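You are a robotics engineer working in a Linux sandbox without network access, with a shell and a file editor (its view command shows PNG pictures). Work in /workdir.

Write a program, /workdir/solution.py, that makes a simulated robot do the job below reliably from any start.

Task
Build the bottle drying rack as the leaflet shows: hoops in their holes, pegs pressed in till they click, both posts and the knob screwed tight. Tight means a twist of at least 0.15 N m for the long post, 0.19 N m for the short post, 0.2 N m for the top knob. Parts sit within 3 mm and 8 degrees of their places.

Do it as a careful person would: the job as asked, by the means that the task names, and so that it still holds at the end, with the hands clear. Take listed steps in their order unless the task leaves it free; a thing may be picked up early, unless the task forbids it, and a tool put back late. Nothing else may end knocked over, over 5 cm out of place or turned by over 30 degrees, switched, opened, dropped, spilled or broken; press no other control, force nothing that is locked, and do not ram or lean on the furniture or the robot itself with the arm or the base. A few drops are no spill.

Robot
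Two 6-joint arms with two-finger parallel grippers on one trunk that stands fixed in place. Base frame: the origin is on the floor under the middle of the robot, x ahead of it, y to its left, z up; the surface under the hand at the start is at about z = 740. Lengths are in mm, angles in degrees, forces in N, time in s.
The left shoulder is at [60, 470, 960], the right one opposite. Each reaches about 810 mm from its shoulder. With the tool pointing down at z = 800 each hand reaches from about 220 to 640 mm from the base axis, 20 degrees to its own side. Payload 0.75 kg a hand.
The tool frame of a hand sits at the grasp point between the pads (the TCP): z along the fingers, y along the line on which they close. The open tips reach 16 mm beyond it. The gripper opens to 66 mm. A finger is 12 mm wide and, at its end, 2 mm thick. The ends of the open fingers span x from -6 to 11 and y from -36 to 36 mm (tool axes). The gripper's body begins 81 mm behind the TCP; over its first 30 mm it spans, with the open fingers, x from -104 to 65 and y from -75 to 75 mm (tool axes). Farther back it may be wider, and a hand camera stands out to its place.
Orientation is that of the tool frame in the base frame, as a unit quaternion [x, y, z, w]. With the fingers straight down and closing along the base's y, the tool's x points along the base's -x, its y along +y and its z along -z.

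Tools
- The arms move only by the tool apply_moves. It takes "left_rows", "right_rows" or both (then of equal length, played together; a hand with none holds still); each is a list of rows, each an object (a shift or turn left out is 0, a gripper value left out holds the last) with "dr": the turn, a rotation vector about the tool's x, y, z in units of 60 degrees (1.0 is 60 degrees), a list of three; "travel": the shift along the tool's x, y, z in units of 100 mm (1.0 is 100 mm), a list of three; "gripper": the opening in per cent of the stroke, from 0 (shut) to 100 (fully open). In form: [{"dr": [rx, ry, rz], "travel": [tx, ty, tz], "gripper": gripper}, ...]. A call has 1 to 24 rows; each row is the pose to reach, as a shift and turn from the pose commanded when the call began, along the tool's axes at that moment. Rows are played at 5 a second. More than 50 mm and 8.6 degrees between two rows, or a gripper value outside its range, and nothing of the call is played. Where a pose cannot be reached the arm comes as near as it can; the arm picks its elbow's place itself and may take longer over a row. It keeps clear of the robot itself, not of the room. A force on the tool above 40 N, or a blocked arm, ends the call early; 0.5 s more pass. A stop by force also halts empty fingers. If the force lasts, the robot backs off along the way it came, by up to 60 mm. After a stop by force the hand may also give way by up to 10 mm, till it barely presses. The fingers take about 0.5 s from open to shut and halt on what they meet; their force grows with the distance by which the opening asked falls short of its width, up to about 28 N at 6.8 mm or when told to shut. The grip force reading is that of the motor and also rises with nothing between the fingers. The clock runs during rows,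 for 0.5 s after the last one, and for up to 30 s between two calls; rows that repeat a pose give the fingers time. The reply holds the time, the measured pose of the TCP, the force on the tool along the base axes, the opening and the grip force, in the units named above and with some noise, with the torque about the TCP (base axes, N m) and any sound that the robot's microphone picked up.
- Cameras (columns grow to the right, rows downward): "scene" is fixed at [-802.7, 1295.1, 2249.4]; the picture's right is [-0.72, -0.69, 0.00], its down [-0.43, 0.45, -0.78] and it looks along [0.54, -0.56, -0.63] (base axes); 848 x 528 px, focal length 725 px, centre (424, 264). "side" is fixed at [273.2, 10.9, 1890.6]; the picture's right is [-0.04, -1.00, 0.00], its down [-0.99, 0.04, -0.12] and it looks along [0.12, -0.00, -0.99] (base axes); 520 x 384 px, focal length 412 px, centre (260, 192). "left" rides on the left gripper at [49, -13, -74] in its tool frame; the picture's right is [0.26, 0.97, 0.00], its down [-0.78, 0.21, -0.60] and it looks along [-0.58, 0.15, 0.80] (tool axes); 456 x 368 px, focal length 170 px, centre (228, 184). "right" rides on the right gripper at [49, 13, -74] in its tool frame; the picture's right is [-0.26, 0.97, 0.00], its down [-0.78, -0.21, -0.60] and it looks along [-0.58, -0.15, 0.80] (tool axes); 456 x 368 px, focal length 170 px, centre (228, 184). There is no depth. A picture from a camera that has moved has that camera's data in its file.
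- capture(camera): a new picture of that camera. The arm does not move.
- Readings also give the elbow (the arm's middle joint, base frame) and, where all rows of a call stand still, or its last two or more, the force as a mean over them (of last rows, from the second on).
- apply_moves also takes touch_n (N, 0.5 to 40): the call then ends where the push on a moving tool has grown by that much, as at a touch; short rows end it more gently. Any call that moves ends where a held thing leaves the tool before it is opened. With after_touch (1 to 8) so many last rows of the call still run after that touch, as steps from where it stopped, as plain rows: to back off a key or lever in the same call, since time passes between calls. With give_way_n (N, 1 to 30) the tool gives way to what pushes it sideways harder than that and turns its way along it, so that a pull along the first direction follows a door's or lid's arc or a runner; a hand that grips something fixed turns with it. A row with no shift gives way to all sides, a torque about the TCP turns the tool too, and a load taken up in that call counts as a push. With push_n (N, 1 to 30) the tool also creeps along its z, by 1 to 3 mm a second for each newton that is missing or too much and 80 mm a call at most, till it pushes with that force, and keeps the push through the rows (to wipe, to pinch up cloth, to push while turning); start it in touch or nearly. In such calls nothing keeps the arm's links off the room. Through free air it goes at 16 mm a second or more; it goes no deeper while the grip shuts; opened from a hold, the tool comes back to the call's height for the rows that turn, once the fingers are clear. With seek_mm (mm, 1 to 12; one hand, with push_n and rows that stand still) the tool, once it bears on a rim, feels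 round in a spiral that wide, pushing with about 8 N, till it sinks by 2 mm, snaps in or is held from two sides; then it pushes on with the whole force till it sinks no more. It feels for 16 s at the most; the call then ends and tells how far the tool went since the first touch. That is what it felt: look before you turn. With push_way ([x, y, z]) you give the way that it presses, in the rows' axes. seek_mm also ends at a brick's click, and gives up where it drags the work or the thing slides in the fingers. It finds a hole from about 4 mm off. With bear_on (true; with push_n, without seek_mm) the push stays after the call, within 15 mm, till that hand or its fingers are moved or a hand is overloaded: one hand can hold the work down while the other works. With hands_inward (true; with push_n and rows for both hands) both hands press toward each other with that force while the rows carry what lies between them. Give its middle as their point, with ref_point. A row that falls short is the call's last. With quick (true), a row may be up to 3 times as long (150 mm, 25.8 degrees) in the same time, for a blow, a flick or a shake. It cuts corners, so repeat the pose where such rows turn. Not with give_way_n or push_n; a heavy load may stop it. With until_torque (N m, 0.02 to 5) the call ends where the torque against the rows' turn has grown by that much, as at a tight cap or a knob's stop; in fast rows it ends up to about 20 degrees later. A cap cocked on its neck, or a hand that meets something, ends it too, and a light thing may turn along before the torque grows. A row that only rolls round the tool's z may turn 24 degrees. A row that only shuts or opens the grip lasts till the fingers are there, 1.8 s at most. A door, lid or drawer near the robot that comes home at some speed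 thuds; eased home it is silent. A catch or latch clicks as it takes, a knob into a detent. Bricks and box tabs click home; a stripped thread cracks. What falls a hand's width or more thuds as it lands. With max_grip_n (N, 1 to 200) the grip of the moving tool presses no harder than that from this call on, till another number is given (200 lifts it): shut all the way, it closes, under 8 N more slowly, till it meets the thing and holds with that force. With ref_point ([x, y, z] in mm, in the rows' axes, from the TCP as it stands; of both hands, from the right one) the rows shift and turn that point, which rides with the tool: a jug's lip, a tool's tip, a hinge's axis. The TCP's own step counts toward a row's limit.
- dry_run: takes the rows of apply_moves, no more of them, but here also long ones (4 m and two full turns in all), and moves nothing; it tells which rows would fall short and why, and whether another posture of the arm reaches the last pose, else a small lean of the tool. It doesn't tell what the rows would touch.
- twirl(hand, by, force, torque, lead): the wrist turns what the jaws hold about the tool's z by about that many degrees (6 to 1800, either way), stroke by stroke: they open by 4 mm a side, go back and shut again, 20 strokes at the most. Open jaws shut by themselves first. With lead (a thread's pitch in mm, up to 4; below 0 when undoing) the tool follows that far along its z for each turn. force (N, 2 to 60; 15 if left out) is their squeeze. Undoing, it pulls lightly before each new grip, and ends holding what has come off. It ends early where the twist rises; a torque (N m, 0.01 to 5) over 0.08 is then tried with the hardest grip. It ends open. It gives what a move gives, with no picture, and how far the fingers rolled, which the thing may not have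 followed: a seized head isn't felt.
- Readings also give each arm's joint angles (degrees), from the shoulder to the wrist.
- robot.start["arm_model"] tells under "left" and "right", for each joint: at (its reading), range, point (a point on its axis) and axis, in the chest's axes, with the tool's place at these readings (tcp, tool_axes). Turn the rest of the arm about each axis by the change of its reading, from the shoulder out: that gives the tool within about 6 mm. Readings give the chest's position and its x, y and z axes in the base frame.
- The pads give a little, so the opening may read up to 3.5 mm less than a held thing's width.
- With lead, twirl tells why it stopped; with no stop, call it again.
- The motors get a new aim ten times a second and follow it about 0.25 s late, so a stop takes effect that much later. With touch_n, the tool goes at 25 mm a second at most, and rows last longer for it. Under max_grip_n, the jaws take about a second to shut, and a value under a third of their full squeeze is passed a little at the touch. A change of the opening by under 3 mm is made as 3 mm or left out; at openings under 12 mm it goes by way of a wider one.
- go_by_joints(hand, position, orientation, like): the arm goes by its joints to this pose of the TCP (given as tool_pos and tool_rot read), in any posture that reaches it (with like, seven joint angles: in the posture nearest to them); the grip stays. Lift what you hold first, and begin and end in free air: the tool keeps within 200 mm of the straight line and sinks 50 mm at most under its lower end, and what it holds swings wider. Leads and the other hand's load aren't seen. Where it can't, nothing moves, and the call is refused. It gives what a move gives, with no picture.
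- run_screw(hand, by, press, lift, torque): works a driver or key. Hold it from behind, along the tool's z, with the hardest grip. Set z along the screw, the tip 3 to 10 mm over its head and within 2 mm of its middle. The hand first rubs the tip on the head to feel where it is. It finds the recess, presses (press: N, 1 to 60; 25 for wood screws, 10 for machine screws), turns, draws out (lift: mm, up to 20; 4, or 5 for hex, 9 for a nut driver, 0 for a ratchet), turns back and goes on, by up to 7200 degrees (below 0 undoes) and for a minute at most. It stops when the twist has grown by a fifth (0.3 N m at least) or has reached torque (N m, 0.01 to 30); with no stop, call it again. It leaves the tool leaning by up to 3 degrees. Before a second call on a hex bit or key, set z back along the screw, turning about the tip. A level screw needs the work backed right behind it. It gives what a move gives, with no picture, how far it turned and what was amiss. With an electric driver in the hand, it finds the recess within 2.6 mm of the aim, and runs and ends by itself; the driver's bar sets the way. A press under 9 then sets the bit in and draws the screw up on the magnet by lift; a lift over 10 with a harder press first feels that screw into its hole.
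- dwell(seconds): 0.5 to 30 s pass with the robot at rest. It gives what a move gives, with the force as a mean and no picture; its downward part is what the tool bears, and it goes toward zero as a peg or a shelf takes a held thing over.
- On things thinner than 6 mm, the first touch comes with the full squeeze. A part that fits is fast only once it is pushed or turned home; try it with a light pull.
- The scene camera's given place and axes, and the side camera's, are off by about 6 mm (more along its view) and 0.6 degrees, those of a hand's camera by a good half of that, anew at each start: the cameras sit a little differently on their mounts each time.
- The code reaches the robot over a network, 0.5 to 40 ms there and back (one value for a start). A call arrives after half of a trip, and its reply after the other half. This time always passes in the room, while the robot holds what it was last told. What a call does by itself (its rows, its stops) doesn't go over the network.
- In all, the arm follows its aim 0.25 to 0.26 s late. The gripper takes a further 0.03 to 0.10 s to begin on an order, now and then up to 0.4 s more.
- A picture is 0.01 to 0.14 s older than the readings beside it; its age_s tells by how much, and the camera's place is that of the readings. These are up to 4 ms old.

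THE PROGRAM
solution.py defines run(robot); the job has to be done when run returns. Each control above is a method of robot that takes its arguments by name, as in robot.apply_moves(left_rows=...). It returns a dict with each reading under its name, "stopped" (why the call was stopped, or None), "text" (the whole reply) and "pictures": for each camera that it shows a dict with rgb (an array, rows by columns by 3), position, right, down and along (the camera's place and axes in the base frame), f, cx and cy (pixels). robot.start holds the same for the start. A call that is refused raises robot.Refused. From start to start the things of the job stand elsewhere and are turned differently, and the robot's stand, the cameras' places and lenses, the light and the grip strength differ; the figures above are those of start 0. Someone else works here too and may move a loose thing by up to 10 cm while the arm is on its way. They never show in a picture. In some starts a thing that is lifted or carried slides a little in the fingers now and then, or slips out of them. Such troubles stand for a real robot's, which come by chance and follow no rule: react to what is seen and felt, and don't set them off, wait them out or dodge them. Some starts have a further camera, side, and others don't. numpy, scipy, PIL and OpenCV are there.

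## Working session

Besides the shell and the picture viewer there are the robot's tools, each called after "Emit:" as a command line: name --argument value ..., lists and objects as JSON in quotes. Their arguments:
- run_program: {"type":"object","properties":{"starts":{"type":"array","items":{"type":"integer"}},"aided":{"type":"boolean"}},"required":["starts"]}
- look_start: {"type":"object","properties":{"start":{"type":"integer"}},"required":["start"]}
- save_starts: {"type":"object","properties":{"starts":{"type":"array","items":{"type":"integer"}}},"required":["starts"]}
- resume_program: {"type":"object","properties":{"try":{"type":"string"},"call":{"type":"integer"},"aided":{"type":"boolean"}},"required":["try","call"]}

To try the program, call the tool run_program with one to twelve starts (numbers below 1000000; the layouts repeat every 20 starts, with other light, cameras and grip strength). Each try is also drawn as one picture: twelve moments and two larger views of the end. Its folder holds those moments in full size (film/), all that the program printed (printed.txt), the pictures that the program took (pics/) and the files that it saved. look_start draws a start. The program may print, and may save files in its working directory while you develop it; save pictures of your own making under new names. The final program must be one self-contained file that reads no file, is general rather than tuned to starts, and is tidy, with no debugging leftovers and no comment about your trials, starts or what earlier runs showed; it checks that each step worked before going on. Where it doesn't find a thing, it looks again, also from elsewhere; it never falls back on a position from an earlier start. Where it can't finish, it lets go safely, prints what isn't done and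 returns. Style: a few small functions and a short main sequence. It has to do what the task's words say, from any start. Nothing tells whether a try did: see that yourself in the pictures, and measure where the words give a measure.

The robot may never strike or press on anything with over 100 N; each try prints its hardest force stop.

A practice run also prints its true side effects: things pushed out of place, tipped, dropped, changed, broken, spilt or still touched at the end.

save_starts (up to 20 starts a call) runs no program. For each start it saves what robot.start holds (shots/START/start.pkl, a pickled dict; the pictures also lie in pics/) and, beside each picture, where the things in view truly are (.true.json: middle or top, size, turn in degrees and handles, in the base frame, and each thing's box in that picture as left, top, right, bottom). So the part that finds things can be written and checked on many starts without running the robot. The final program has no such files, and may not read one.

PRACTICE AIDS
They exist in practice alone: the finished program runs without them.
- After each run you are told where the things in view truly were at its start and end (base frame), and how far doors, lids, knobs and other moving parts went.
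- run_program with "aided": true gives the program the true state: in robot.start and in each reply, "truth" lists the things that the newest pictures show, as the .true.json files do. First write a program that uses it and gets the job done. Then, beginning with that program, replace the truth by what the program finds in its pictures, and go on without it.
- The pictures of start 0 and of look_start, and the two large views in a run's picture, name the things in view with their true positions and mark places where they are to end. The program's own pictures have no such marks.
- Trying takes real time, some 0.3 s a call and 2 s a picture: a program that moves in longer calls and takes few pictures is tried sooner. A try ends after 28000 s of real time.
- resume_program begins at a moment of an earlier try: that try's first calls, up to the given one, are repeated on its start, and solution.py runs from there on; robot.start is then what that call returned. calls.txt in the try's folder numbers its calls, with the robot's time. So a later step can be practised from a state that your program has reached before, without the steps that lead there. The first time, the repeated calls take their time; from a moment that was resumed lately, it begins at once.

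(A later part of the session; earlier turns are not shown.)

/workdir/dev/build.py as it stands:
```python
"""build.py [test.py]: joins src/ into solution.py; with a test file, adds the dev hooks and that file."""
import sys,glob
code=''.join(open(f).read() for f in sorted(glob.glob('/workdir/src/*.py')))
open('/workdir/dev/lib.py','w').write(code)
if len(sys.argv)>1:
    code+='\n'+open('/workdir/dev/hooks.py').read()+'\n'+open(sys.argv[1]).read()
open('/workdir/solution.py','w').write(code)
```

Emit:
run_program --starts '[360,361,362,363,364,365,366,367,368,369]' --aided true

```text
start 360: the program ran to its end; ended at 973 s after 639 calls; force stops 0; side effects: none; picture: runs/038_start360/film.png
truly, at the start (base frame, mm): rack base middle [428.0, 7.0, 755.0], turned -84.0 degrees; lid hoop middle [379.0, 458.0, 783.0], turned -109.0 degrees; lid hoop middle [356.0, 392.0, 783.0], turned -109.0 degrees; lid hoop middle [334.0, 326.0, 783.0], turned -109.0 degrees; yellow crown middle [385.0, -275.0, 761.0], turned -90.0 degrees; blue crown middle [417.0, -370.0, 761.0], turned 78.0 degrees; long green peg middle [535.0, 405.0, 817.0], turned -109.0 degrees; long green peg middle [512.0, 339.0, 817.0], turned -109.0 degrees; long green peg middle [490.0, 272.0, 817.0], turned -109.0 degrees; short orange peg middle [469.0, 428.0, 789.0], turned -109.0 degrees; short orange peg middle [446.0, 361.0, 789.0], turned -109.0 degrees; short orange peg middle [423.0, 295.0, 789.0], turned -109.0 degrees; long post middle [525.0, -245.0, 804.0], turned -90.0 degrees; short post middle [363.0, -500.0, 753.0], turned 149.0 degrees; top knob middle [465.0, -241.0, 761.0], turned 119.0 degrees; peg insert middle [423.0, 369.0, 749.0], turned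 -109.0 degrees
truly, at the end (base frame, mm): rack base middle [410.0, 19.0, 755.0], turned -122.0 degrees; lid hoop middle [297.0, -75.0, 795.0], turned -122.0 degrees; lid hoop middle [338.0, -7.0, 795.0], turned -122.0 degrees; lid hoop middle [318.0, -41.0, 795.0], turned -122.0 degrees; yellow crown middle [389.0, -91.0, 868.0], turned -30.0 degrees; blue crown middle [389.0, -91.0, 937.0], turned 150.0 degrees; long green peg middle [461.0, 5.0, 829.0], turned -153.0 degrees; long green peg middle [530.0, 115.0, 829.0], turned -147.0 degrees; long green peg middle [495.0, 60.0, 829.0], turned -124.0 degrees; short orange peg middle [380.0, 55.0, 801.0], turned -163.0 degrees; short orange peg middle [449.0, 165.0, 802.0], turned -145.0 degrees; short orange peg middle [415.0, 110.0, 802.0], turned -126.0 degrees; long post middle [388.0, -92.0, 817.0], turned 3.0 degrees; short post middle [388.0, -92.0, 906.0], turned 35.0 degrees; top knob middle [388.0, -92.0, 951.0], turned -88.0 degrees; peg insert middle [421.0, 370.0, 749.0], turned -109.0 degrees

start 361: the program ran to its end; ended at 1066 s after 678 calls; force stops 0; side effects: none; picture: runs/038_start361/film.png
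truly, at the start (base frame, mm): rack base middle [565.0, 74.0, 755.0], turned -99.0 degrees; lid hoop middle [409.0, 486.0, 783.0], turned -85.0 degrees; lid hoop middle [415.0, 416.0, 783.0], turned -85.0 degrees; lid hoop middle [421.0, 347.0, 783.0], turned -85.0 degrees; yellow crown middle [467.0, -219.0, 761.0], turned 97.0 degrees; blue crown middle [455.0, -335.0, 761.0], turned -90.0 degrees; long green peg middle [574.0, 500.0, 817.0], turned -85.0 degrees; long green peg middle [579.0, 430.0, 817.0], turned -85.0 degrees; long green peg middle [585.0, 361.0, 817.0], turned -85.0 degrees; short orange peg middle [504.0, 494.0, 789.0], turned -85.0 degrees; short orange peg middle [510.0, 424.0, 789.0], turned -85.0 degrees; short orange peg middle [516.0, 355.0, 789.0], turned -85.0 degrees; long post middle [575.0, -195.0, 804.0], turned -90.0 degrees; short post middle [461.0, -446.0, 753.0], turned 126.0 degrees; top knob middle [536.0, -416.0, 756.0], turned -44.0 degrees; peg insert middle [485.0, 422.0, 749.0], turned -85.0 degrees
truly, at the end (base frame, mm): rack base middle [371.0, 30.0, 755.0], turned -94.0 degrees; lid hoop middle [320.0, -27.0, 795.0], turned -94.0 degrees; lid hoop middle [317.0, -67.0, 795.0], turned -93.0 degrees; lid hoop middle [315.0, -107.0, 795.0], turned 86.0 degrees; yellow crown middle [404.0, -78.0, 868.0], turned 178.0 degrees; blue crown middle [404.0, -78.0, 937.0], turned -2.0 degrees; long green peg middle [430.0, 171.0, 829.0], turned -153.0 degrees; long green peg middle [425.0, 106.0, 829.0], turned -149.0 degrees; long green peg middle [421.0, 41.0, 829.0], turned -121.0 degrees; short orange peg middle [335.0, 177.0, 802.0], turned -135.0 degrees; short orange peg middle [331.0, 112.0, 802.0], turned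 -138.0 degrees; short orange peg middle [327.0, 47.0, 801.0], turned -138.0 degrees; long post middle [404.0, -78.0, 817.0], turned -1.0 degrees; short post middle [404.0, -78.0, 906.0], turned 126.0 degrees; top knob middle [404.0, -78.0, 951.0], turned 94.0 degrees; peg insert middle [476.0, 424.0, 749.0], turned -85.0 degrees

start 362: the program ran to its end; ended at 1147 s after 733 calls; force stops 0; side effects: none; picture: runs/038_start362/film.png
truly, at the start (base frame, mm): rack base middle [426.0, -90.0, 755.0], turned -84.0 degrees; lid hoop middle [327.0, 353.0, 783.0], turned -91.0 degrees; lid hoop middle [326.0, 283.0, 783.0], turned -91.0 degrees; lid hoop middle [325.0, 213.0, 783.0], turned -91.0 degrees; yellow crown middle [372.0, -383.0, 761.0], turned 104.0 degrees; blue crown middle [388.0, -481.0, 761.0], turned 177.0 degrees; long green peg middle [492.0, 352.0, 817.0], turned -91.0 degrees; long green peg middle [491.0, 282.0, 817.0], turned -91.0 degrees; long green peg middle [490.0, 212.0, 817.0], turned -91.0 degrees; short orange peg middle [422.0, 352.0, 789.0], turned -91.0 degrees; short orange peg middle [421.0, 282.0, 789.0], turned -91.0 degrees; short orange peg middle [420.0, 212.0, 789.0], turned -91.0 degrees; long post middle [475.0, -345.0, 804.0], turned -90.0 degrees; short post middle [274.0, -130.0, 753.0], turned 99.0 degrees; top knob middle [417.0, -574.0, 756.0], turned 22.0 degrees; peg insert middle [396.0, 282.0, 749.0], turned -91.0 degrees
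truly, at the end (base frame, mm): rack base middle [370.0, -46.0, 755.0], turned -127.0 degrees; lid hoop middle [297.0, -66.0, 795.0], turned -126.0 degrees; lid hoop middle [273.0, -98.0, 795.0], turned -127.0 degrees; lid hoop middle [249.0, -130.0, 795.0], turned 53.0 degrees; yellow crown middle [340.0, -154.0, 868.0], turned 145.0 degrees; blue crown middle [339.0, -154.0, 937.0], turned -125.0 degrees; long green peg middle [498.0, 39.0, 829.0], turned -114.0 degrees; long green peg middle [459.0, -13.0, 829.0], turned -126.0 degrees; long green peg middle [419.0, -65.0, 829.0], turned -127.0 degrees; short orange peg middle [422.0, 96.0, 802.0], turned -117.0 degrees; short orange peg middle [383.0, 45.0, 801.0], turned -122.0 degrees; short orange peg middle [344.0, -7.0, 801.0], turned -106.0 degrees; long post middle [339.0, -154.0, 817.0], turned 22.0 degrees; short post middle [339.0, -154.0, 906.0], turned -3.0 degrees; top knob middle [339.0, -154.0, 951.0], turned -73.0 degrees; tree insert middle [390.0, -420.0, 744.0], turned -90.0 degrees
set_crown: the yellow crown is not where it was seen

start 363: the program ran to its end; ended at 1234 s after 786 calls; force stops 0; side effects: none; picture: runs/038_start363/film.png
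truly, at the start (base frame, mm): rack base middle [498.0, -58.0, 755.0], turned 92.0 degrees; lid hoop middle [342.0, 339.0, 783.0], turned -84.0 degrees; lid hoop middle [350.0, 269.0, 783.0], turned -84.0 degrees; lid hoop middle [358.0, 200.0, 783.0], turned -84.0 degrees; yellow crown middle [392.0, -361.0, 761.0], turned -43.0 degrees; blue crown middle [405.0, -485.0, 761.0], turned -90.0 degrees; long green peg middle [506.0, 357.0, 817.0], turned -84.0 degrees; long green peg middle [514.0, 288.0, 817.0], turned -84.0 degrees; long green peg middle [522.0, 218.0, 817.0], turned -84.0 degrees; short orange peg middle [437.0, 349.0, 789.0], turned -84.0 degrees; short orange peg middle [445.0, 280.0, 789.0], turned -84.0 degrees; short orange peg middle [453.0, 210.0, 789.0], turned -84.0 degrees; long post middle [525.0, -345.0, 804.0], turned -90.0 degrees; short post middle [326.0, -581.0, 753.0], turned -30.0 degrees; top knob middle [593.0, -281.0, 756.0], turned 116.0 degrees; peg insert middle [420.0, 277.0, 749.0], turned -84.0 degrees
truly, at the end (base frame, mm): rack base middle [371.0, -66.0, 755.0], turned -99.0 degrees; lid hoop middle [303.0, -197.0, 795.0], turned 81.0 degrees; lid hoop middle [309.0, -157.0, 795.0], turned 81.0 degrees; lid hoop middle [315.0, -118.0, 795.0], turned 81.0 degrees; yellow crown middle [394.0, -176.0, 868.0], turned -7.0 degrees; blue crown middle [394.0, -177.0, 937.0], turned -7.0 degrees; long green peg middle [443.0, 69.0, 829.0], turned -142.0 degrees; long green peg middle [433.0, 5.0, 829.0], turned -128.0 degrees; long green peg middle [423.0, -59.0, 829.0], turned -136.0 degrees; short orange peg middle [349.0, 84.0, 802.0], turned -124.0 degrees; short orange peg middle [339.0, 20.0, 801.0], turned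 -110.0 degrees; short orange peg middle [329.0, -44.0, 802.0], turned -106.0 degrees; long post middle [394.0, -176.0, 817.0], turned 14.0 degrees; short post middle [394.0, -176.0, 906.0], turned 71.0 degrees; top knob middle [394.0, -176.0, 951.0], turned 157.0 degrees; tree insert middle [440.0, -420.0, 744.0], turned -90.0 degrees

start 364: the program ran to its end; ended at 979 s after 634 calls; force stops 0; side effects: none; picture: runs/038_start364/film.png
truly, at the start (base frame, mm): rack base middle [382.0, 35.0, 755.0], turned -93.0 degrees; lid hoop middle [293.0, 451.0, 783.0], turned -88.0 degrees; lid hoop middle [295.0, 381.0, 783.0], turned -88.0 degrees; lid hoop middle [297.0, 311.0, 783.0], turned -88.0 degrees; yellow crown middle [335.0, -275.0, 761.0], turned -90.0 degrees; blue crown middle [355.0, -385.0, 761.0], turned -90.0 degrees; long green peg middle [458.0, 455.0, 817.0], turned -88.0 degrees; long green peg middle [460.0, 385.0, 817.0], turned -88.0 degrees; long green peg middle [462.0, 315.0, 817.0], turned -88.0 degrees; short orange peg middle [388.0, 453.0, 789.0], turned -88.0 degrees; short orange peg middle [390.0, 383.0, 789.0], turned -88.0 degrees; short orange peg middle [392.0, 313.0, 789.0], turned -88.0 degrees; long post middle [475.0, -245.0, 804.0], turned -90.0 degrees; short post middle [595.0, -288.0, 753.0], turned 132.0 degrees; top knob middle [361.0, -499.0, 756.0], turned 97.0 degrees; peg insert middle [365.0, 383.0, 749.0], turned -88.0 degrees
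truly, at the end (base frame, mm): rack base middle [352.0, 44.0, 755.0], turned -104.0 degrees; lid hoop middle [292.0, -3.0, 795.0], turned -104.0 degrees; lid hoop middle [282.0, -42.0, 795.0], turned -104.0 degrees; lid hoop middle [273.0, -80.0, 795.0], turned -104.0 degrees; yellow crown middle [366.0, -67.0, 868.0], turned -12.0 degrees; blue crown middle [365.0, -67.0, 937.0], turned -11.0 degrees; long green peg middle [434.0, 173.0, 829.0], turned -113.0 degrees; long green peg middle [419.0, 110.0, 829.0], turned -96.0 degrees; long green peg middle [404.0, 47.0, 829.0], turned -113.0 degrees; short orange peg middle [342.0, 196.0, 801.0], turned -126.0 degrees; short orange peg middle [327.0, 133.0, 802.0], turned -126.0 degrees; short orange peg middle [311.0, 70.0, 801.0], turned -106.0 degrees; long post middle [366.0, -67.0, 817.0], turned 15.0 degrees; short post middle [366.0, -67.0, 906.0], turned 3.0 degrees; top knob middle [366.0, -67.0, 951.0], turned -74.0 degrees; peg insert middle [362.0, 382.0, 749.0], turned -88.0 degrees

start 365: the program ran to its end; ended at 1160 s after 732 calls; force stops 0; side effects: none; picture: runs/038_start365/film.png
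truly, at the start (base frame, mm): rack base middle [464.0, -21.0, 755.0], turned -179.0 degrees; lid hoop middle [368.0, 347.0, 783.0], turned -103.0 degrees; lid hoop middle [352.0, 279.0, 783.0], turned -103.0 degrees; lid hoop middle [336.0, 210.0, 783.0], turned -103.0 degrees; yellow crown middle [404.0, -351.0, 761.0], turned -16.0 degrees; blue crown middle [449.0, -476.0, 761.0], turned 140.0 degrees; long green peg middle [528.0, 310.0, 817.0], turned -103.0 degrees; long green peg middle [513.0, 242.0, 817.0], turned -103.0 degrees; long green peg middle [497.0, 173.0, 817.0], turned -103.0 degrees; short orange peg middle [460.0, 326.0, 789.0], turned -103.0 degrees; short orange peg middle [444.0, 257.0, 789.0], turned -103.0 degrees; short orange peg middle [429.0, 189.0, 789.0], turned -103.0 degrees; long post middle [525.0, -345.0, 804.0], turned -90.0 degrees; short post middle [455.0, -615.0, 753.0], turned 123.0 degrees; top knob middle [610.0, -242.0, 756.0], turned -56.0 degrees; peg insert middle [420.0, 263.0, 749.0], turned -103.0 degrees
truly, at the end (base frame, mm): rack base middle [369.0, -49.0, 755.0], turned -100.0 degrees; lid hoop middle [297.0, -178.0, 795.0], turned -101.0 degrees; lid hoop middle [305.0, -139.0, 795.0], turned -100.0 degrees; lid hoop middle [312.0, -100.0, 795.0], turned -100.0 degrees; yellow crown middle [389.0, -160.0, 868.0], turned 171.0 degrees; blue crown middle [389.0, -160.0, 937.0], turned -98.0 degrees; long green peg middle [445.0, 84.0, 829.0], turned -156.0 degrees; long green peg middle [433.0, 20.0, 829.0], turned -128.0 degrees; long green peg middle [421.0, -44.0, 829.0], turned -130.0 degrees; short orange peg middle [351.0, 102.0, 802.0], turned -149.0 degrees; short orange peg middle [340.0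, 38.0, 801.0], turned -134.0 degrees; short orange peg middle [328.0, -26.0, 802.0], turned -144.0 degrees; long post middle [389.0, -160.0, 817.0], turned 15.0 degrees; short post middle [389.0, -160.0, 906.0], turned 119.0 degrees; top knob middle [389.0, -160.0, 951.0], turned 156.0 degrees; tree insert middle [440.0, -420.0, 744.0], turned -90.0 degrees
set_crown: the yellow crown is not where it was seen

start 366: the program ran to its end; ended at 1050 s after 690 calls; force stops 0; side effects: none; picture: runs/038_start366/film.png
truly, at the start (base frame, mm): rack base middle [458.0, -32.0, 755.0], turned -63.0 degrees; lid hoop middle [363.0, 388.0, 783.0], turned -87.0 degrees; lid hoop middle [366.0, 318.0, 783.0], turned -87.0 degrees; lid hoop middle [370.0, 248.0, 783.0], turned -87.0 degrees; yellow crown middle [383.0, -329.0, 761.0], turned -90.0 degrees; blue crown middle [403.0, -439.0, 761.0], turned -90.0 degrees; long green peg middle [527.0, 396.0, 817.0], turned -87.0 degrees; long green peg middle [531.0, 327.0, 817.0], turned -87.0 degrees; long green peg middle [535.0, 257.0, 817.0], turned -87.0 degrees; short orange peg middle [457.0, 393.0, 789.0], turned -87.0 degrees; short orange peg middle [461.0, 323.0, 789.0], turned -87.0 degrees; short orange peg middle [465.0, 253.0, 789.0], turned -87.0 degrees; long post middle [523.0, -299.0, 804.0], turned -90.0 degrees; short post middle [523.0, -374.0, 784.0], turned -90.0 degrees; top knob middle [523.0, -449.0, 761.0], turned -90.0 degrees; peg insert middle [436.0, 322.0, 749.0], turned -87.0 degrees
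truly, at the end (base frame, mm): rack base middle [412.0, 3.0, 755.0], turned -128.0 degrees; lid hoop middle [338.0, -16.0, 795.0], turned -127.0 degrees; lid hoop middle [313.0, -47.0, 795.0], turned -128.0 degrees; lid hoop middle [289.0, -79.0, 795.0], turned -128.0 degrees; yellow crown middle [378.0, -104.0, 868.0], turned -37.0 degrees; blue crown middle [378.0, -105.0, 937.0], turned -36.0 degrees; long green peg middle [540.0, 87.0, 829.0], turned -126.0 degrees; long green peg middle [500.0, 35.0, 829.0], turned -127.0 degrees; long green peg middle [460.0, -16.0, 829.0], turned -139.0 degrees; short orange peg middle [465.0, 145.0, 801.0], turned -104.0 degrees; short orange peg middle [425.0, 94.0, 802.0], turned -125.0 degrees; short orange peg middle [385.0, 43.0, 801.0], turned -102.0 degrees; long post middle [379.0, -104.0, 817.0], turned 15.0 degrees; short post middle [379.0, -104.0, 906.0], turned 7.0 degrees; top knob middle [379.0, -104.0, 951.0], turned 102.0 degrees; tree insert middle [438.0, -374.0, 744.0], turned -90.0 degrees
set_crown: the right arm stopped in row 5 (right hand): the held thing left the tool; the commanded pose is now the measured one

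start 367: the program ran to its end; ended at 1104 s after 704 calls; force stops 0; side effects: none; picture: runs/038_start367/film.png
truly, at the start (base frame, mm): rack base middle [494.0, -69.0, 755.0], turned -87.0 degrees; lid hoop middle [340.0, 354.0, 783.0], turned -83.0 degrees; lid hoop middle [348.0, 284.0, 783.0], turned -83.0 degrees; lid hoop middle [356.0, 215.0, 783.0], turned -83.0 degrees; yellow crown middle [385.0, -375.0, 761.0], turned -90.0 degrees; blue crown middle [405.0, -485.0, 761.0], turned -90.0 degrees; long green peg middle [503.0, 374.0, 817.0], turned -83.0 degrees; long green peg middle [512.0, 304.0, 817.0], turned -83.0 degrees; long green peg middle [520.0, 235.0, 817.0], turned -83.0 degrees; short orange peg middle [434.0, 365.0, 789.0], turned -83.0 degrees; short orange peg middle [442.0, 296.0, 789.0], turned -83.0 degrees; short orange peg middle [451.0, 226.0, 789.0], turned -83.0 degrees; long post middle [525.0, -345.0, 804.0], turned -90.0 degrees; short post middle [317.0, -163.0, 753.0], turned -160.0 degrees; top knob middle [336.0, -565.0, 756.0], turned 84.0 degrees; peg insert middle [417.0, 293.0, 749.0], turned -83.0 degrees
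truly, at the end (base frame, mm): rack base middle [374.0, -55.0, 755.0], turned -96.0 degrees; lid hoop middle [322.0, -110.0, 795.0], turned -96.0 degrees; lid hoop middle [317.0, -149.0, 795.0], turned -96.0 degrees; lid hoop middle [313.0, -189.0, 795.0], turned -96.0 degrees; yellow crown middle [403.0, -164.0, 868.0], turned -5.0 degrees; blue crown middle [402.0, -164.0, 937.0], turned -94.0 degrees; long green peg middle [440.0, 84.0, 829.0], turned -144.0 degrees; long green peg middle [433.0, 19.0, 829.0], turned -123.0 degrees; long green peg middle [426.0, -46.0, 829.0], turned -118.0 degrees; short orange peg middle [345.0, 94.0, 802.0], turned -126.0 degrees; short orange peg middle [338.0, 29.0, 801.0], turned -112.0 degrees; short orange peg middle [331.0, -35.0, 801.0], turned -109.0 degrees; long post middle [403.0, -164.0, 817.0], turned 11.0 degrees; short post middle [403.0, -164.0, 906.0], turned 148.0 degrees; top knob middle [403.0, -164.0, 951.0], turned 4.0 degrees; tree insert middle [437.0, -420.0, 744.0], turned -90.0 degrees

start 368: the program ran to its end; ended at 1290 s after 838 calls; force stops 0; side effects: none; picture: runs/038_start368/film.png
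truly, at the start (base frame, mm): rack base middle [508.0, -130.0, 755.0], turned -89.0 degrees; lid hoop middle [401.0, 290.0, 783.0], turned -95.0 degrees; lid hoop middle [395.0, 220.0, 783.0], turned -95.0 degrees; lid hoop middle [388.0, 150.0, 783.0], turned -95.0 degrees; yellow crown middle [435.0, -425.0, 761.0], turned -90.0 degrees; blue crown middle [455.0, -535.0, 761.0], turned -90.0 degrees; long green peg middle [566.0, 275.0, 817.0], turned -95.0 degrees; long green peg middle [559.0, 205.0, 817.0], turned -95.0 degrees; long green peg middle [553.0, 135.0, 817.0], turned -95.0 degrees; short orange peg middle [496.0, 281.0, 789.0], turned -95.0 degrees; short orange peg middle [489.0, 211.0, 789.0], turned -95.0 degrees; short orange peg middle [483.0, 142.0, 789.0], turned -95.0 degrees; long post middle [575.0, -395.0, 804.0], turned -90.0 degrees; short post middle [711.0, -376.0, 753.0], turned 24.0 degrees; top knob middle [366.0, -256.0, 756.0], turned -148.0 degrees; peg insert middle [465.0, 214.0, 749.0], turned -95.0 degrees
truly, at the end (base frame, mm): rack base middle [380.0, -93.0, 755.0], turned -93.0 degrees; lid hoop middle [326.0, -230.0, 795.0], turned -93.0 degrees; lid hoop middle [328.0, -190.0, 795.0], turned -93.0 degrees; lid hoop middle [330.0, -151.0, 795.0], turned -93.0 degrees; yellow crown middle [414.0, -199.0, 868.0], turned -90.0 degrees; blue crown middle [415.0, -200.0, 937.0], turned -91.0 degrees; long green peg middle [437.0, 49.0, 829.0], turned -121.0 degrees; long green peg middle [434.0, -16.0, 829.0], turned -123.0 degrees; long green peg middle [431.0, -81.0, 829.0], turned -110.0 degrees; short orange peg middle [343.0, 54.0, 802.0], turned -136.0 degrees; short orange peg middle [339.0, -11.0, 801.0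], turned -138.0 degrees; short orange peg middle [336.0, -76.0, 801.0], turned -137.0 degrees; long post middle [414.0, -200.0, 817.0], turned 15.0 degrees; short post middle [414.0, -200.0, 906.0], turned 165.0 degrees; top knob middle [414.0, -200.0, 951.0], turned 13.0 degrees; tree insert middle [489.0, -472.0, 744.0], turned -90.0 degrees

start 369: the program ran to its end; ended at 1058 s after 678 calls; force stops 0; side effects: none; picture: runs/038_start369/film.png
truly, at the start (base frame, mm): rack base middle [434.0, -87.0, 755.0], turned -94.0 degrees; lid hoop middle [377.0, 351.0, 783.0], turned -94.0 degrees; lid hoop middle [372.0, 281.0, 783.0], turned -94.0 degrees; lid hoop middle [367.0, 211.0, 783.0], turned -94.0 degrees; yellow crown middle [384.0, -366.0, 761.0], turned -89.0 degrees; blue crown middle [403.0, -474.0, 761.0], turned -88.0 degrees; long green peg middle [541.0, 339.0, 817.0], turned -94.0 degrees; long green peg middle [536.0, 269.0, 817.0], turned -94.0 degrees; long green peg middle [531.0, 200.0, 817.0], turned -94.0 degrees; short orange peg middle [472.0, 344.0, 789.0], turned -94.0 degrees; short orange peg middle [467.0, 274.0, 789.0], turned -94.0 degrees; short orange peg middle [462.0, 205.0, 789.0], turned -94.0 degrees; long post middle [523.0, -334.0, 804.0], turned -89.0 degrees; short post middle [461.0, -490.0, 758.0], turned 126.0 degrees; top knob middle [471.0, -611.0, 756.0], turned 138.0 degrees; peg insert middle [442.0, 276.0, 749.0], turned -94.0 degrees
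truly, at the end (base frame, mm): rack base middle [387.0, -55.0, 755.0], turned -103.0 degrees; lid hoop middle [328.0, -103.0, 795.0], turned -103.0 degrees; lid hoop middle [319.0, -142.0, 795.0], turned -103.0 degrees; lid hoop middle [310.0, -181.0, 795.0], turned -103.0 degrees; yellow crown middle [403.0, -166.0, 868.0], turned -12.0 degrees; blue crown middle [403.0, -166.0, 937.0], turned -10.0 degrees; long green peg middle [468.0, 75.0, 829.0], turned -108.0 degrees; long green peg middle [453.0, 12.0, 829.0], turned -121.0 degrees; long green peg middle [439.0, -52.0, 829.0], turned -129.0 degrees; short orange peg middle [375.0, 96.0, 802.0], turned -127.0 degrees; short orange peg middle [361.0, 33.0, 801.0], turned -133.0 degrees; short orange peg middle [346.0, -31.0, 802.0], turned -150.0 degrees; long post middle [403.0, -167.0, 817.0], turned 4.0 degrees; short post middle [403.0, -167.0, 906.0], turned 99.0 degrees; top knob middle [403.0, -167.0, 951.0], turned -19.0 degrees; tree insert middle [438.0, -408.0, 744.0], turned -90.0 degrees
```

```bash
cd /workdir && for s in 360 361 362 363 364 365 366 367 368 369; do echo "== $s"; grep "stroke ->" runs/038_start$s/log.txt | cut -c1-110 | awk '{printf "%s | ", $0} END {print ""}' | sed 's/stroke -> //g' | cut -c1-900; done; grep -h "Not sure" runs/038_start*/printed.txt
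```

```text
== 360
 338   550   0.00 [-34]  |  354   570   0.00 [34]  |  372   591   0.32 [125]  |  458   727   0.00 [125, 92, 17]  |  474   747   0.00 [125, 92, 83]  |  492   769   0.37 [125, 92, 157]  |  557   866   0.00 [125, 92, 157, -88, 171]  |  573   886   0.00 [125, 92, 157, -88, -122]  |  590   906   0.00 [125, 92, 157, -88, -56]  |  606   926   0.00 [125, 93, 157, -87, 12]  |  622   946   0.00 [124, 92, 157, -88, 79]  |  633   960   0.34 [125, 92, 157, -88, 34]  | 
== 361
 356   597   0.00 [-58]  |  372   618   0.00 [8]  |  390   640   0.29 [92]  |  490   808   0.00 [92, -89, 77]  |  506   828   0.00 [92, -89, 144]  |  524   850   0.30 [92, -89, -140]  |  592   953   0.00 [92, -89, -140, 92, -48]  |  608   973   0.00 [93, -88, -139, 93, 20]  |  625   994   0.00 [92, -88, -140, 92, 88]  |  642  1016   0.00 [92, -89, -140, 92, 154]  |  658  1036   0.00 [93, -88, -139, 93, -138]  |  672  1053   0.28 [93, -88, -140, 92, -172]  | 
== 362
 418   693   0.00 [-7]  |  434   713   0.00 [61]  |  452   735   0.29 [149]  |  550   893   0.00 [149, -88, -17]  |  566   912   0.00 [149, -88, 50]  |  584   934   0.30 [149, -89, 125]  |  650  1039   0.00 [149, -88, 125, 2, -178]  |  666  1058   0.00 [149, -88, 125, 2, -112]  |  682  1078   0.00 [149, -88, 125, 2, -42]  |  699  1099   0.00 [149, -88, 125, 3, 24]  |  715  1119   0.00 [149, -88, 125, 3, 92]  |  727  1134   0.33 [149, -88, 124, 2, 54]  | 
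== 363
 473   799   0.00 [-44]  |  491   822   0.00 [23]  |  511   845   0.28 [113]  |  594   973   0.00 [114, 92, 26]  |  610   994   0.00 [114, 92, 93]  |  630  1018   0.30 [113, 92, 170]  |  701  1125   0.00 [113, 92, 170, 92, 33]  |  718  1146   0.00 [113, 91, 169, 92, 100]  |  734  1166   0.00 [113, 92, 169, 92, 168]  |  750  1186   0.00 [113, 92, 169, 92, -125]  |  766  1206   0.00 [113, 91, 169, 92, -58]  |  780  1223   0.37 [113, 92, 170, 92, -104]  | 
== 364
 306   505   0.00 [-39]  |  324   528   0.00 [27]  |  344   551   0.33 [119]  |  446   719   0.00 [119, 92, -37]  |  462   739   0.00 [119, 92, 30]  |  480   762   0.29 [119, 92, 107]  |  551   870   0.00 [119, 92, 107, 92, 170]  |  567   890   0.00 [120, 93, 108, 93, -122]  |  583   910   0.00 [119, 92, 107, 93, -55]  |  599   930   0.00 [120, 93, 108, 93, 13]  |  615   950   0.00 [119, 92, 107, 92, 80]  |  628   967   0.32 [119, 92, 107, 93, 30]  | 
== 365
 391   648   0.00 [-43]  |  408   670   0.00 [24]  |  427   692   0.34 [115]  |  550   905   0.00 [116, -88, 77]  |  567   927   0.00 [115, -88, 144]  |  584   948   0.42 [115, -88, -141]  |  650  1052   0.00 [115, -89, -141, 2, 34]  |  666  1072   0.00 [115, -89, -141, 2, 103]  |  682  1092   0.00 [115, -89, -141, 2, 169]  |  698  1112   0.00 [115, -89, -141, 2, -124]  |  715  1134   0.00 [115, -89, -141, 2, -58]  |  726  1148   0.35 [115, -89, -141, 2, -104]  | 
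== 366
 363   589   0.00 [-15]  |  381   612   0.00 [52]  |  401   634   0.25 [143]  |  464   727   0.00 [142, 92, -9]  |  480   748   0.00 [142, 92, 58]  |  499   770   0.30 [143, 92, 136]  |  606   942   0.00 [143, 92, 136, 92, -6]  |  622   962   0.00 [143, 92, 136, 92, 62]  |  638   982   0.00 [143, 92, 136, 92, 129]  |  654  1001   0.00 [143, 92, 136, 92, -164]  |  670  1021   0.00 [143, 92, 136, 92, -97]  |  684  1037   0.34 [143, 91, 135, 92, -130]  | 
== 367
 397   667   0.00 [-50]  |  413   686   0.00 [16]  |  433   709   0.37 [107]  |  519   847   0.00 [107, 92, 104]  |  536   868   0.00 [107, 92, 169]  |  554   890   0.34 [107, 92, -115]  |  623   997   0.00 [107, 92, -115, 2, -133]  |  639  1017   0.00 [107, 92, -115, 2, -67]  |  655  1038   0.00 [107, 92, -115, 2, -1]  |  671  1058   0.00 [107, 92, -115, 2, 66]  |  687  1078   0.00 [107, 92, -115, 2, 133]  |  698  1092   0.43 [107, 91, -116, 2, 100]  | 
== 368
 510   819   0.00 [-51]  |  526   840   0.00 [15]  |  545   862   0.30 [108]  |  649  1030   0.00 [108, 3, 116]  |  665  1051   0.00 [108, 3, -178]  |  686  1077   0.29 [107, 2, -102]  |  755  1182   0.00 [108, 3, -102, 2, -129]  |  771  1202   0.00 [108, 3, -102, 2, -61]  |  787  1222   0.00 [108, 3, -102, 2, 6]  |  803  1242   0.00 [108, 3, -102, 2, 72]  |  819  1262   0.00 [108, 3, -102, 2, 139]  |  832  1278   0.33 [108, 3, -102, 2, 106]  | 
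== 369
 378   623   0.00 [-51]  |  394   645   0.00 [15]  |  412   667   0.30 [107]  |  498   804   0.00 [107, 92, 59]  |  515   826   0.00 [107, 91, 126]  |  532   847   0.37 [107, 91, -158]  |  597   950   0.00 [107, 91, -158, 93, -150]  |  613   970   0.00 [107, 91, -158, 93, -83]  |  629   990   0.00 [107, 91, -158, 93, -16]  |  645  1011   0.00 [107, 91, -158, 93, 51]  |  661  1032   0.00 [107, 91, -158, 93, 118]  |  672  1046   0.40 [107, 91, -158, 93, 84]  | 
```

```bash
cd /workdir && for s in 360 363 366; do echo "== $s"; grep "wind ->" runs/038_start$s/log.txt | cut -c1-170; done
```

```text
== 360
 334   544    wind -> q6 143 4/24.8 7/24.8 5/24.8 8/24.8 9/24.8 7/24.8 6/24.8 F [0.  0.2 0.8] 
 350   564    wind -> q6 141 4/24.5 6/24.5 10/24.5 7/24.5 7/24.5 3/24.5 7/24.5 F [-1.2  0.  -0.6] 
 368   586    wind -> q6 124 6/24.5 5/24.5 6/24.5 8/24.5 5/24.5 22/24.5 27/24.5s 32/24.5s 57/24.5s F [1.6 1.9 1.7] 
 454   721    wind -> q6 143 8/24.8 3/24.8 7/24.8 6/24.8 5/24.8 5/24.8 9/24.8 F [0.3 1.2 1.4] 
 470   741    wind -> q6 143 6/24.5 3/24.5 6/24.5 5/24.5 2/24.5 9/24.5 6/24.5 F [-0.7 -0.9  1.6] 
 488   763    wind -> q6 158 8/24.5 7/24.5 7/24.5 9/24.5 6/24.5 7/24.5 44/24.5 31/24.5s 56/24.5s F [-0.3 -0.5  2.5] 
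 553   860    wind -> q6 143 7/29.9 8/29.9 8/29.9 5/29.9 10/29.9 9/29.9 10/29.9 F [ 0.6  0.8 -0.2] 
 569   880    wind -> q6 143 7/30.2 6/30.2 8/30.2 8/30.2 8/30.2 7/30.2 9/30.2 F [2.8 4.3 0.6] 
 586   900    wind -> q6 143 6/30.2 7/30.2 6/30.2 7/30.2 8/30.2 8/30.2 9/30.2 F [ 0.   0.9 -0.5] 
 602   920    wind -> q6 143 10/30.6 9/30.6 3/30.6 8/30.6 5/30.6 7/30.6 8/30.6 F [ 1.   2.5 -0.5] 
 618   940    wind -> q6 144 6/31.0 6/31.0 9/31.0 8/31.0 8/31.0 10/31.0 8/31.0 F [ 2.9  2.  -0.2] 
 629   955    wind -> q6 -100 32/31.0 50/31.0s F [-1.5 -0.7  0.1] 
== 363
 469   793    wind -> q6 148 8/25.0 8/25.0 4/25.0 5/25.0 9/25.0 13/25.0 9/25.0 F [ 0.6 -0.4 -0.3] 
 487   816    wind -> q6 148 10/24.6 9/24.6 8/24.6 9/24.6 8/24.6 9/24.6 6/24.6 F [ 2.2  0.4 -0.2] 
 507   839    wind -> q6 145 4/24.6 4/24.6 9/24.6 8/24.6 5/24.6 17/24.6 23/24.6s 31/25.0s 35/24.6s 40/25.0s 27/24.6s F [3.3 1.7 2.4] 
 590   967    wind -> q6 147 7/25.0 5/25.0 2/25.0 3/25.0 1/25.0 6/25.0 5/25.0 F [0.7 2.2 1.3] 
 606   988    wind -> q6 147 6/25.0 4/25.0 6/25.0 8/25.0 3/25.0 8/25.0 6/25.0 F [-0.4  0.5 -0.3] 
 626  1012    wind -> q6 163 4/24.6 7/24.6 7/24.6 4/24.6 6/24.6 8/24.6 43/25.0 34/25.0s 33/24.6s F [-0.3 -1.2 -1.1] 
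 697  1119    wind -> q6 147 7/29.8 3/29.8 6/29.8 5/29.8 9/29.8 8/29.8 7/29.8 F [-0.3 -0.2  1.7] 
 714  1140    wind -> q6 147 8/30.1 4/30.1 5/30.1 8/30.1 6/30.1 8/30.1 7/30.1 F [-2.5 -3.6 -0.7] 
 730  1160    wind -> q6 147 5/30.7 8/30.7 7/30.7 8/30.7 8/30.7 3/30.7 6/30.7 F [ 0.7  0.5 -0.1] 
 746  1180    wind -> q6 147 6/31.0 5/31.0 3/31.0 10/31.0 4/31.0 7/31.0 8/31.0 F [ 1.4 -1.   4.5] 
 762  1200    wind -> q6 147 10/31.0 12/31.0 6/31.0 7/31.0 3/31.0 7/31.0 5/31.0 F [ 1.3  0.  -0.8] 
 776  1217    wind -> q6 -73 35/31.0 40/31.4s 27/31.4s 36/30.7s 55/30.7s F [0.7 1.8 2.9] 
== 366
 359   583    wind -> q6 139 4/24.8 6/24.8 7/24.8 11/24.8 9/24.8 6/24.8 8/24.8 F [-0.6 -1.7 -0.2] 
 377   606    wind -> q6 139 8/24.6 8/24.6 7/24.6 6/24.6 10/24.6 7/24.6 6/24.6 F [ 1.   1.7 -1.2] 
 397   628    wind -> q6 138 6/24.6 10/24.6 5/24.6 12/24.6 8/24.6 20/24.6 28/24.6s 31/24.6s 28/24.6s 30/24.6s 34/24.6s F [0.1 0.  1.4] 
 460   721    wind -> q6 138 4/24.8 6/24.8 5/24.8 7/24.8 7/24.8 1/24.8 9/24.8 F [0.7 1.5 2. ] 
 476   742    wind -> q6 138 7/24.6 7/24.6 8/24.6 7/24.6 6/24.6 8/24.6 7/24.6 F [ 0.4 -0.7  4. ] 
 495   764    wind -> q6 162 8/24.6 6/24.6 10/24.6 7/24.6 11/24.6 8/24.6 35/24.6 37/24.6s 28/24.6s 40/24.6s F [ 0.  -0.8  2.9] 
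 602   936    wind -> q6 139 3/29.7 8/29.7 8/29.7 7/29.7 9/29.7 9/29.7 8/29.7 F [0.7 1.4 4.1] 
 618   956    wind -> q6 138 5/30.5 10/30.5 7/30.5 7/30.5 5/30.5 10/30.5 7/30.2 F [0.  2.2 0.4] 
 634   976    wind -> q6 138 11/30.8 7/30.8 9/30.8 8/30.8 8/30.8 6/30.8 6/30.8 F [0.4 1.8 3.6] 
 650   995    wind -> q6 138 6/31.1 5/31.1 12/31.1 8/31.1 7/31.1 7/31.1 7/31.1 F [0.9 1.  4.8] 
 666  1015    wind -> q6 138 8/31.1 9/31.1 5/31.1 9/31.1 5/31.1 9/31.1 8/31.1 F [ 1.  -0.1  2. ] 
 680  1032    wind -> q6 -82 39/31.1 28/30.5s 27/29.7s 46/28.9s 37/27.3s F [ 1.6 -5.4  4.2] 
```

```bash
cd /workdir && python3 dev/build.py && cd dev && python3 lint.py; cd .. && wc -l solution.py && cp solution.py dev/solution_039.py && rm -rf dev/src_039 && cp -r src dev/src_039 && grep -n "truth\|open(\|imwrite\|pickle" solution.py | head
```

```text
long fit 30
unused local search score
unused local search score
119 1958
1957 solution.py
```

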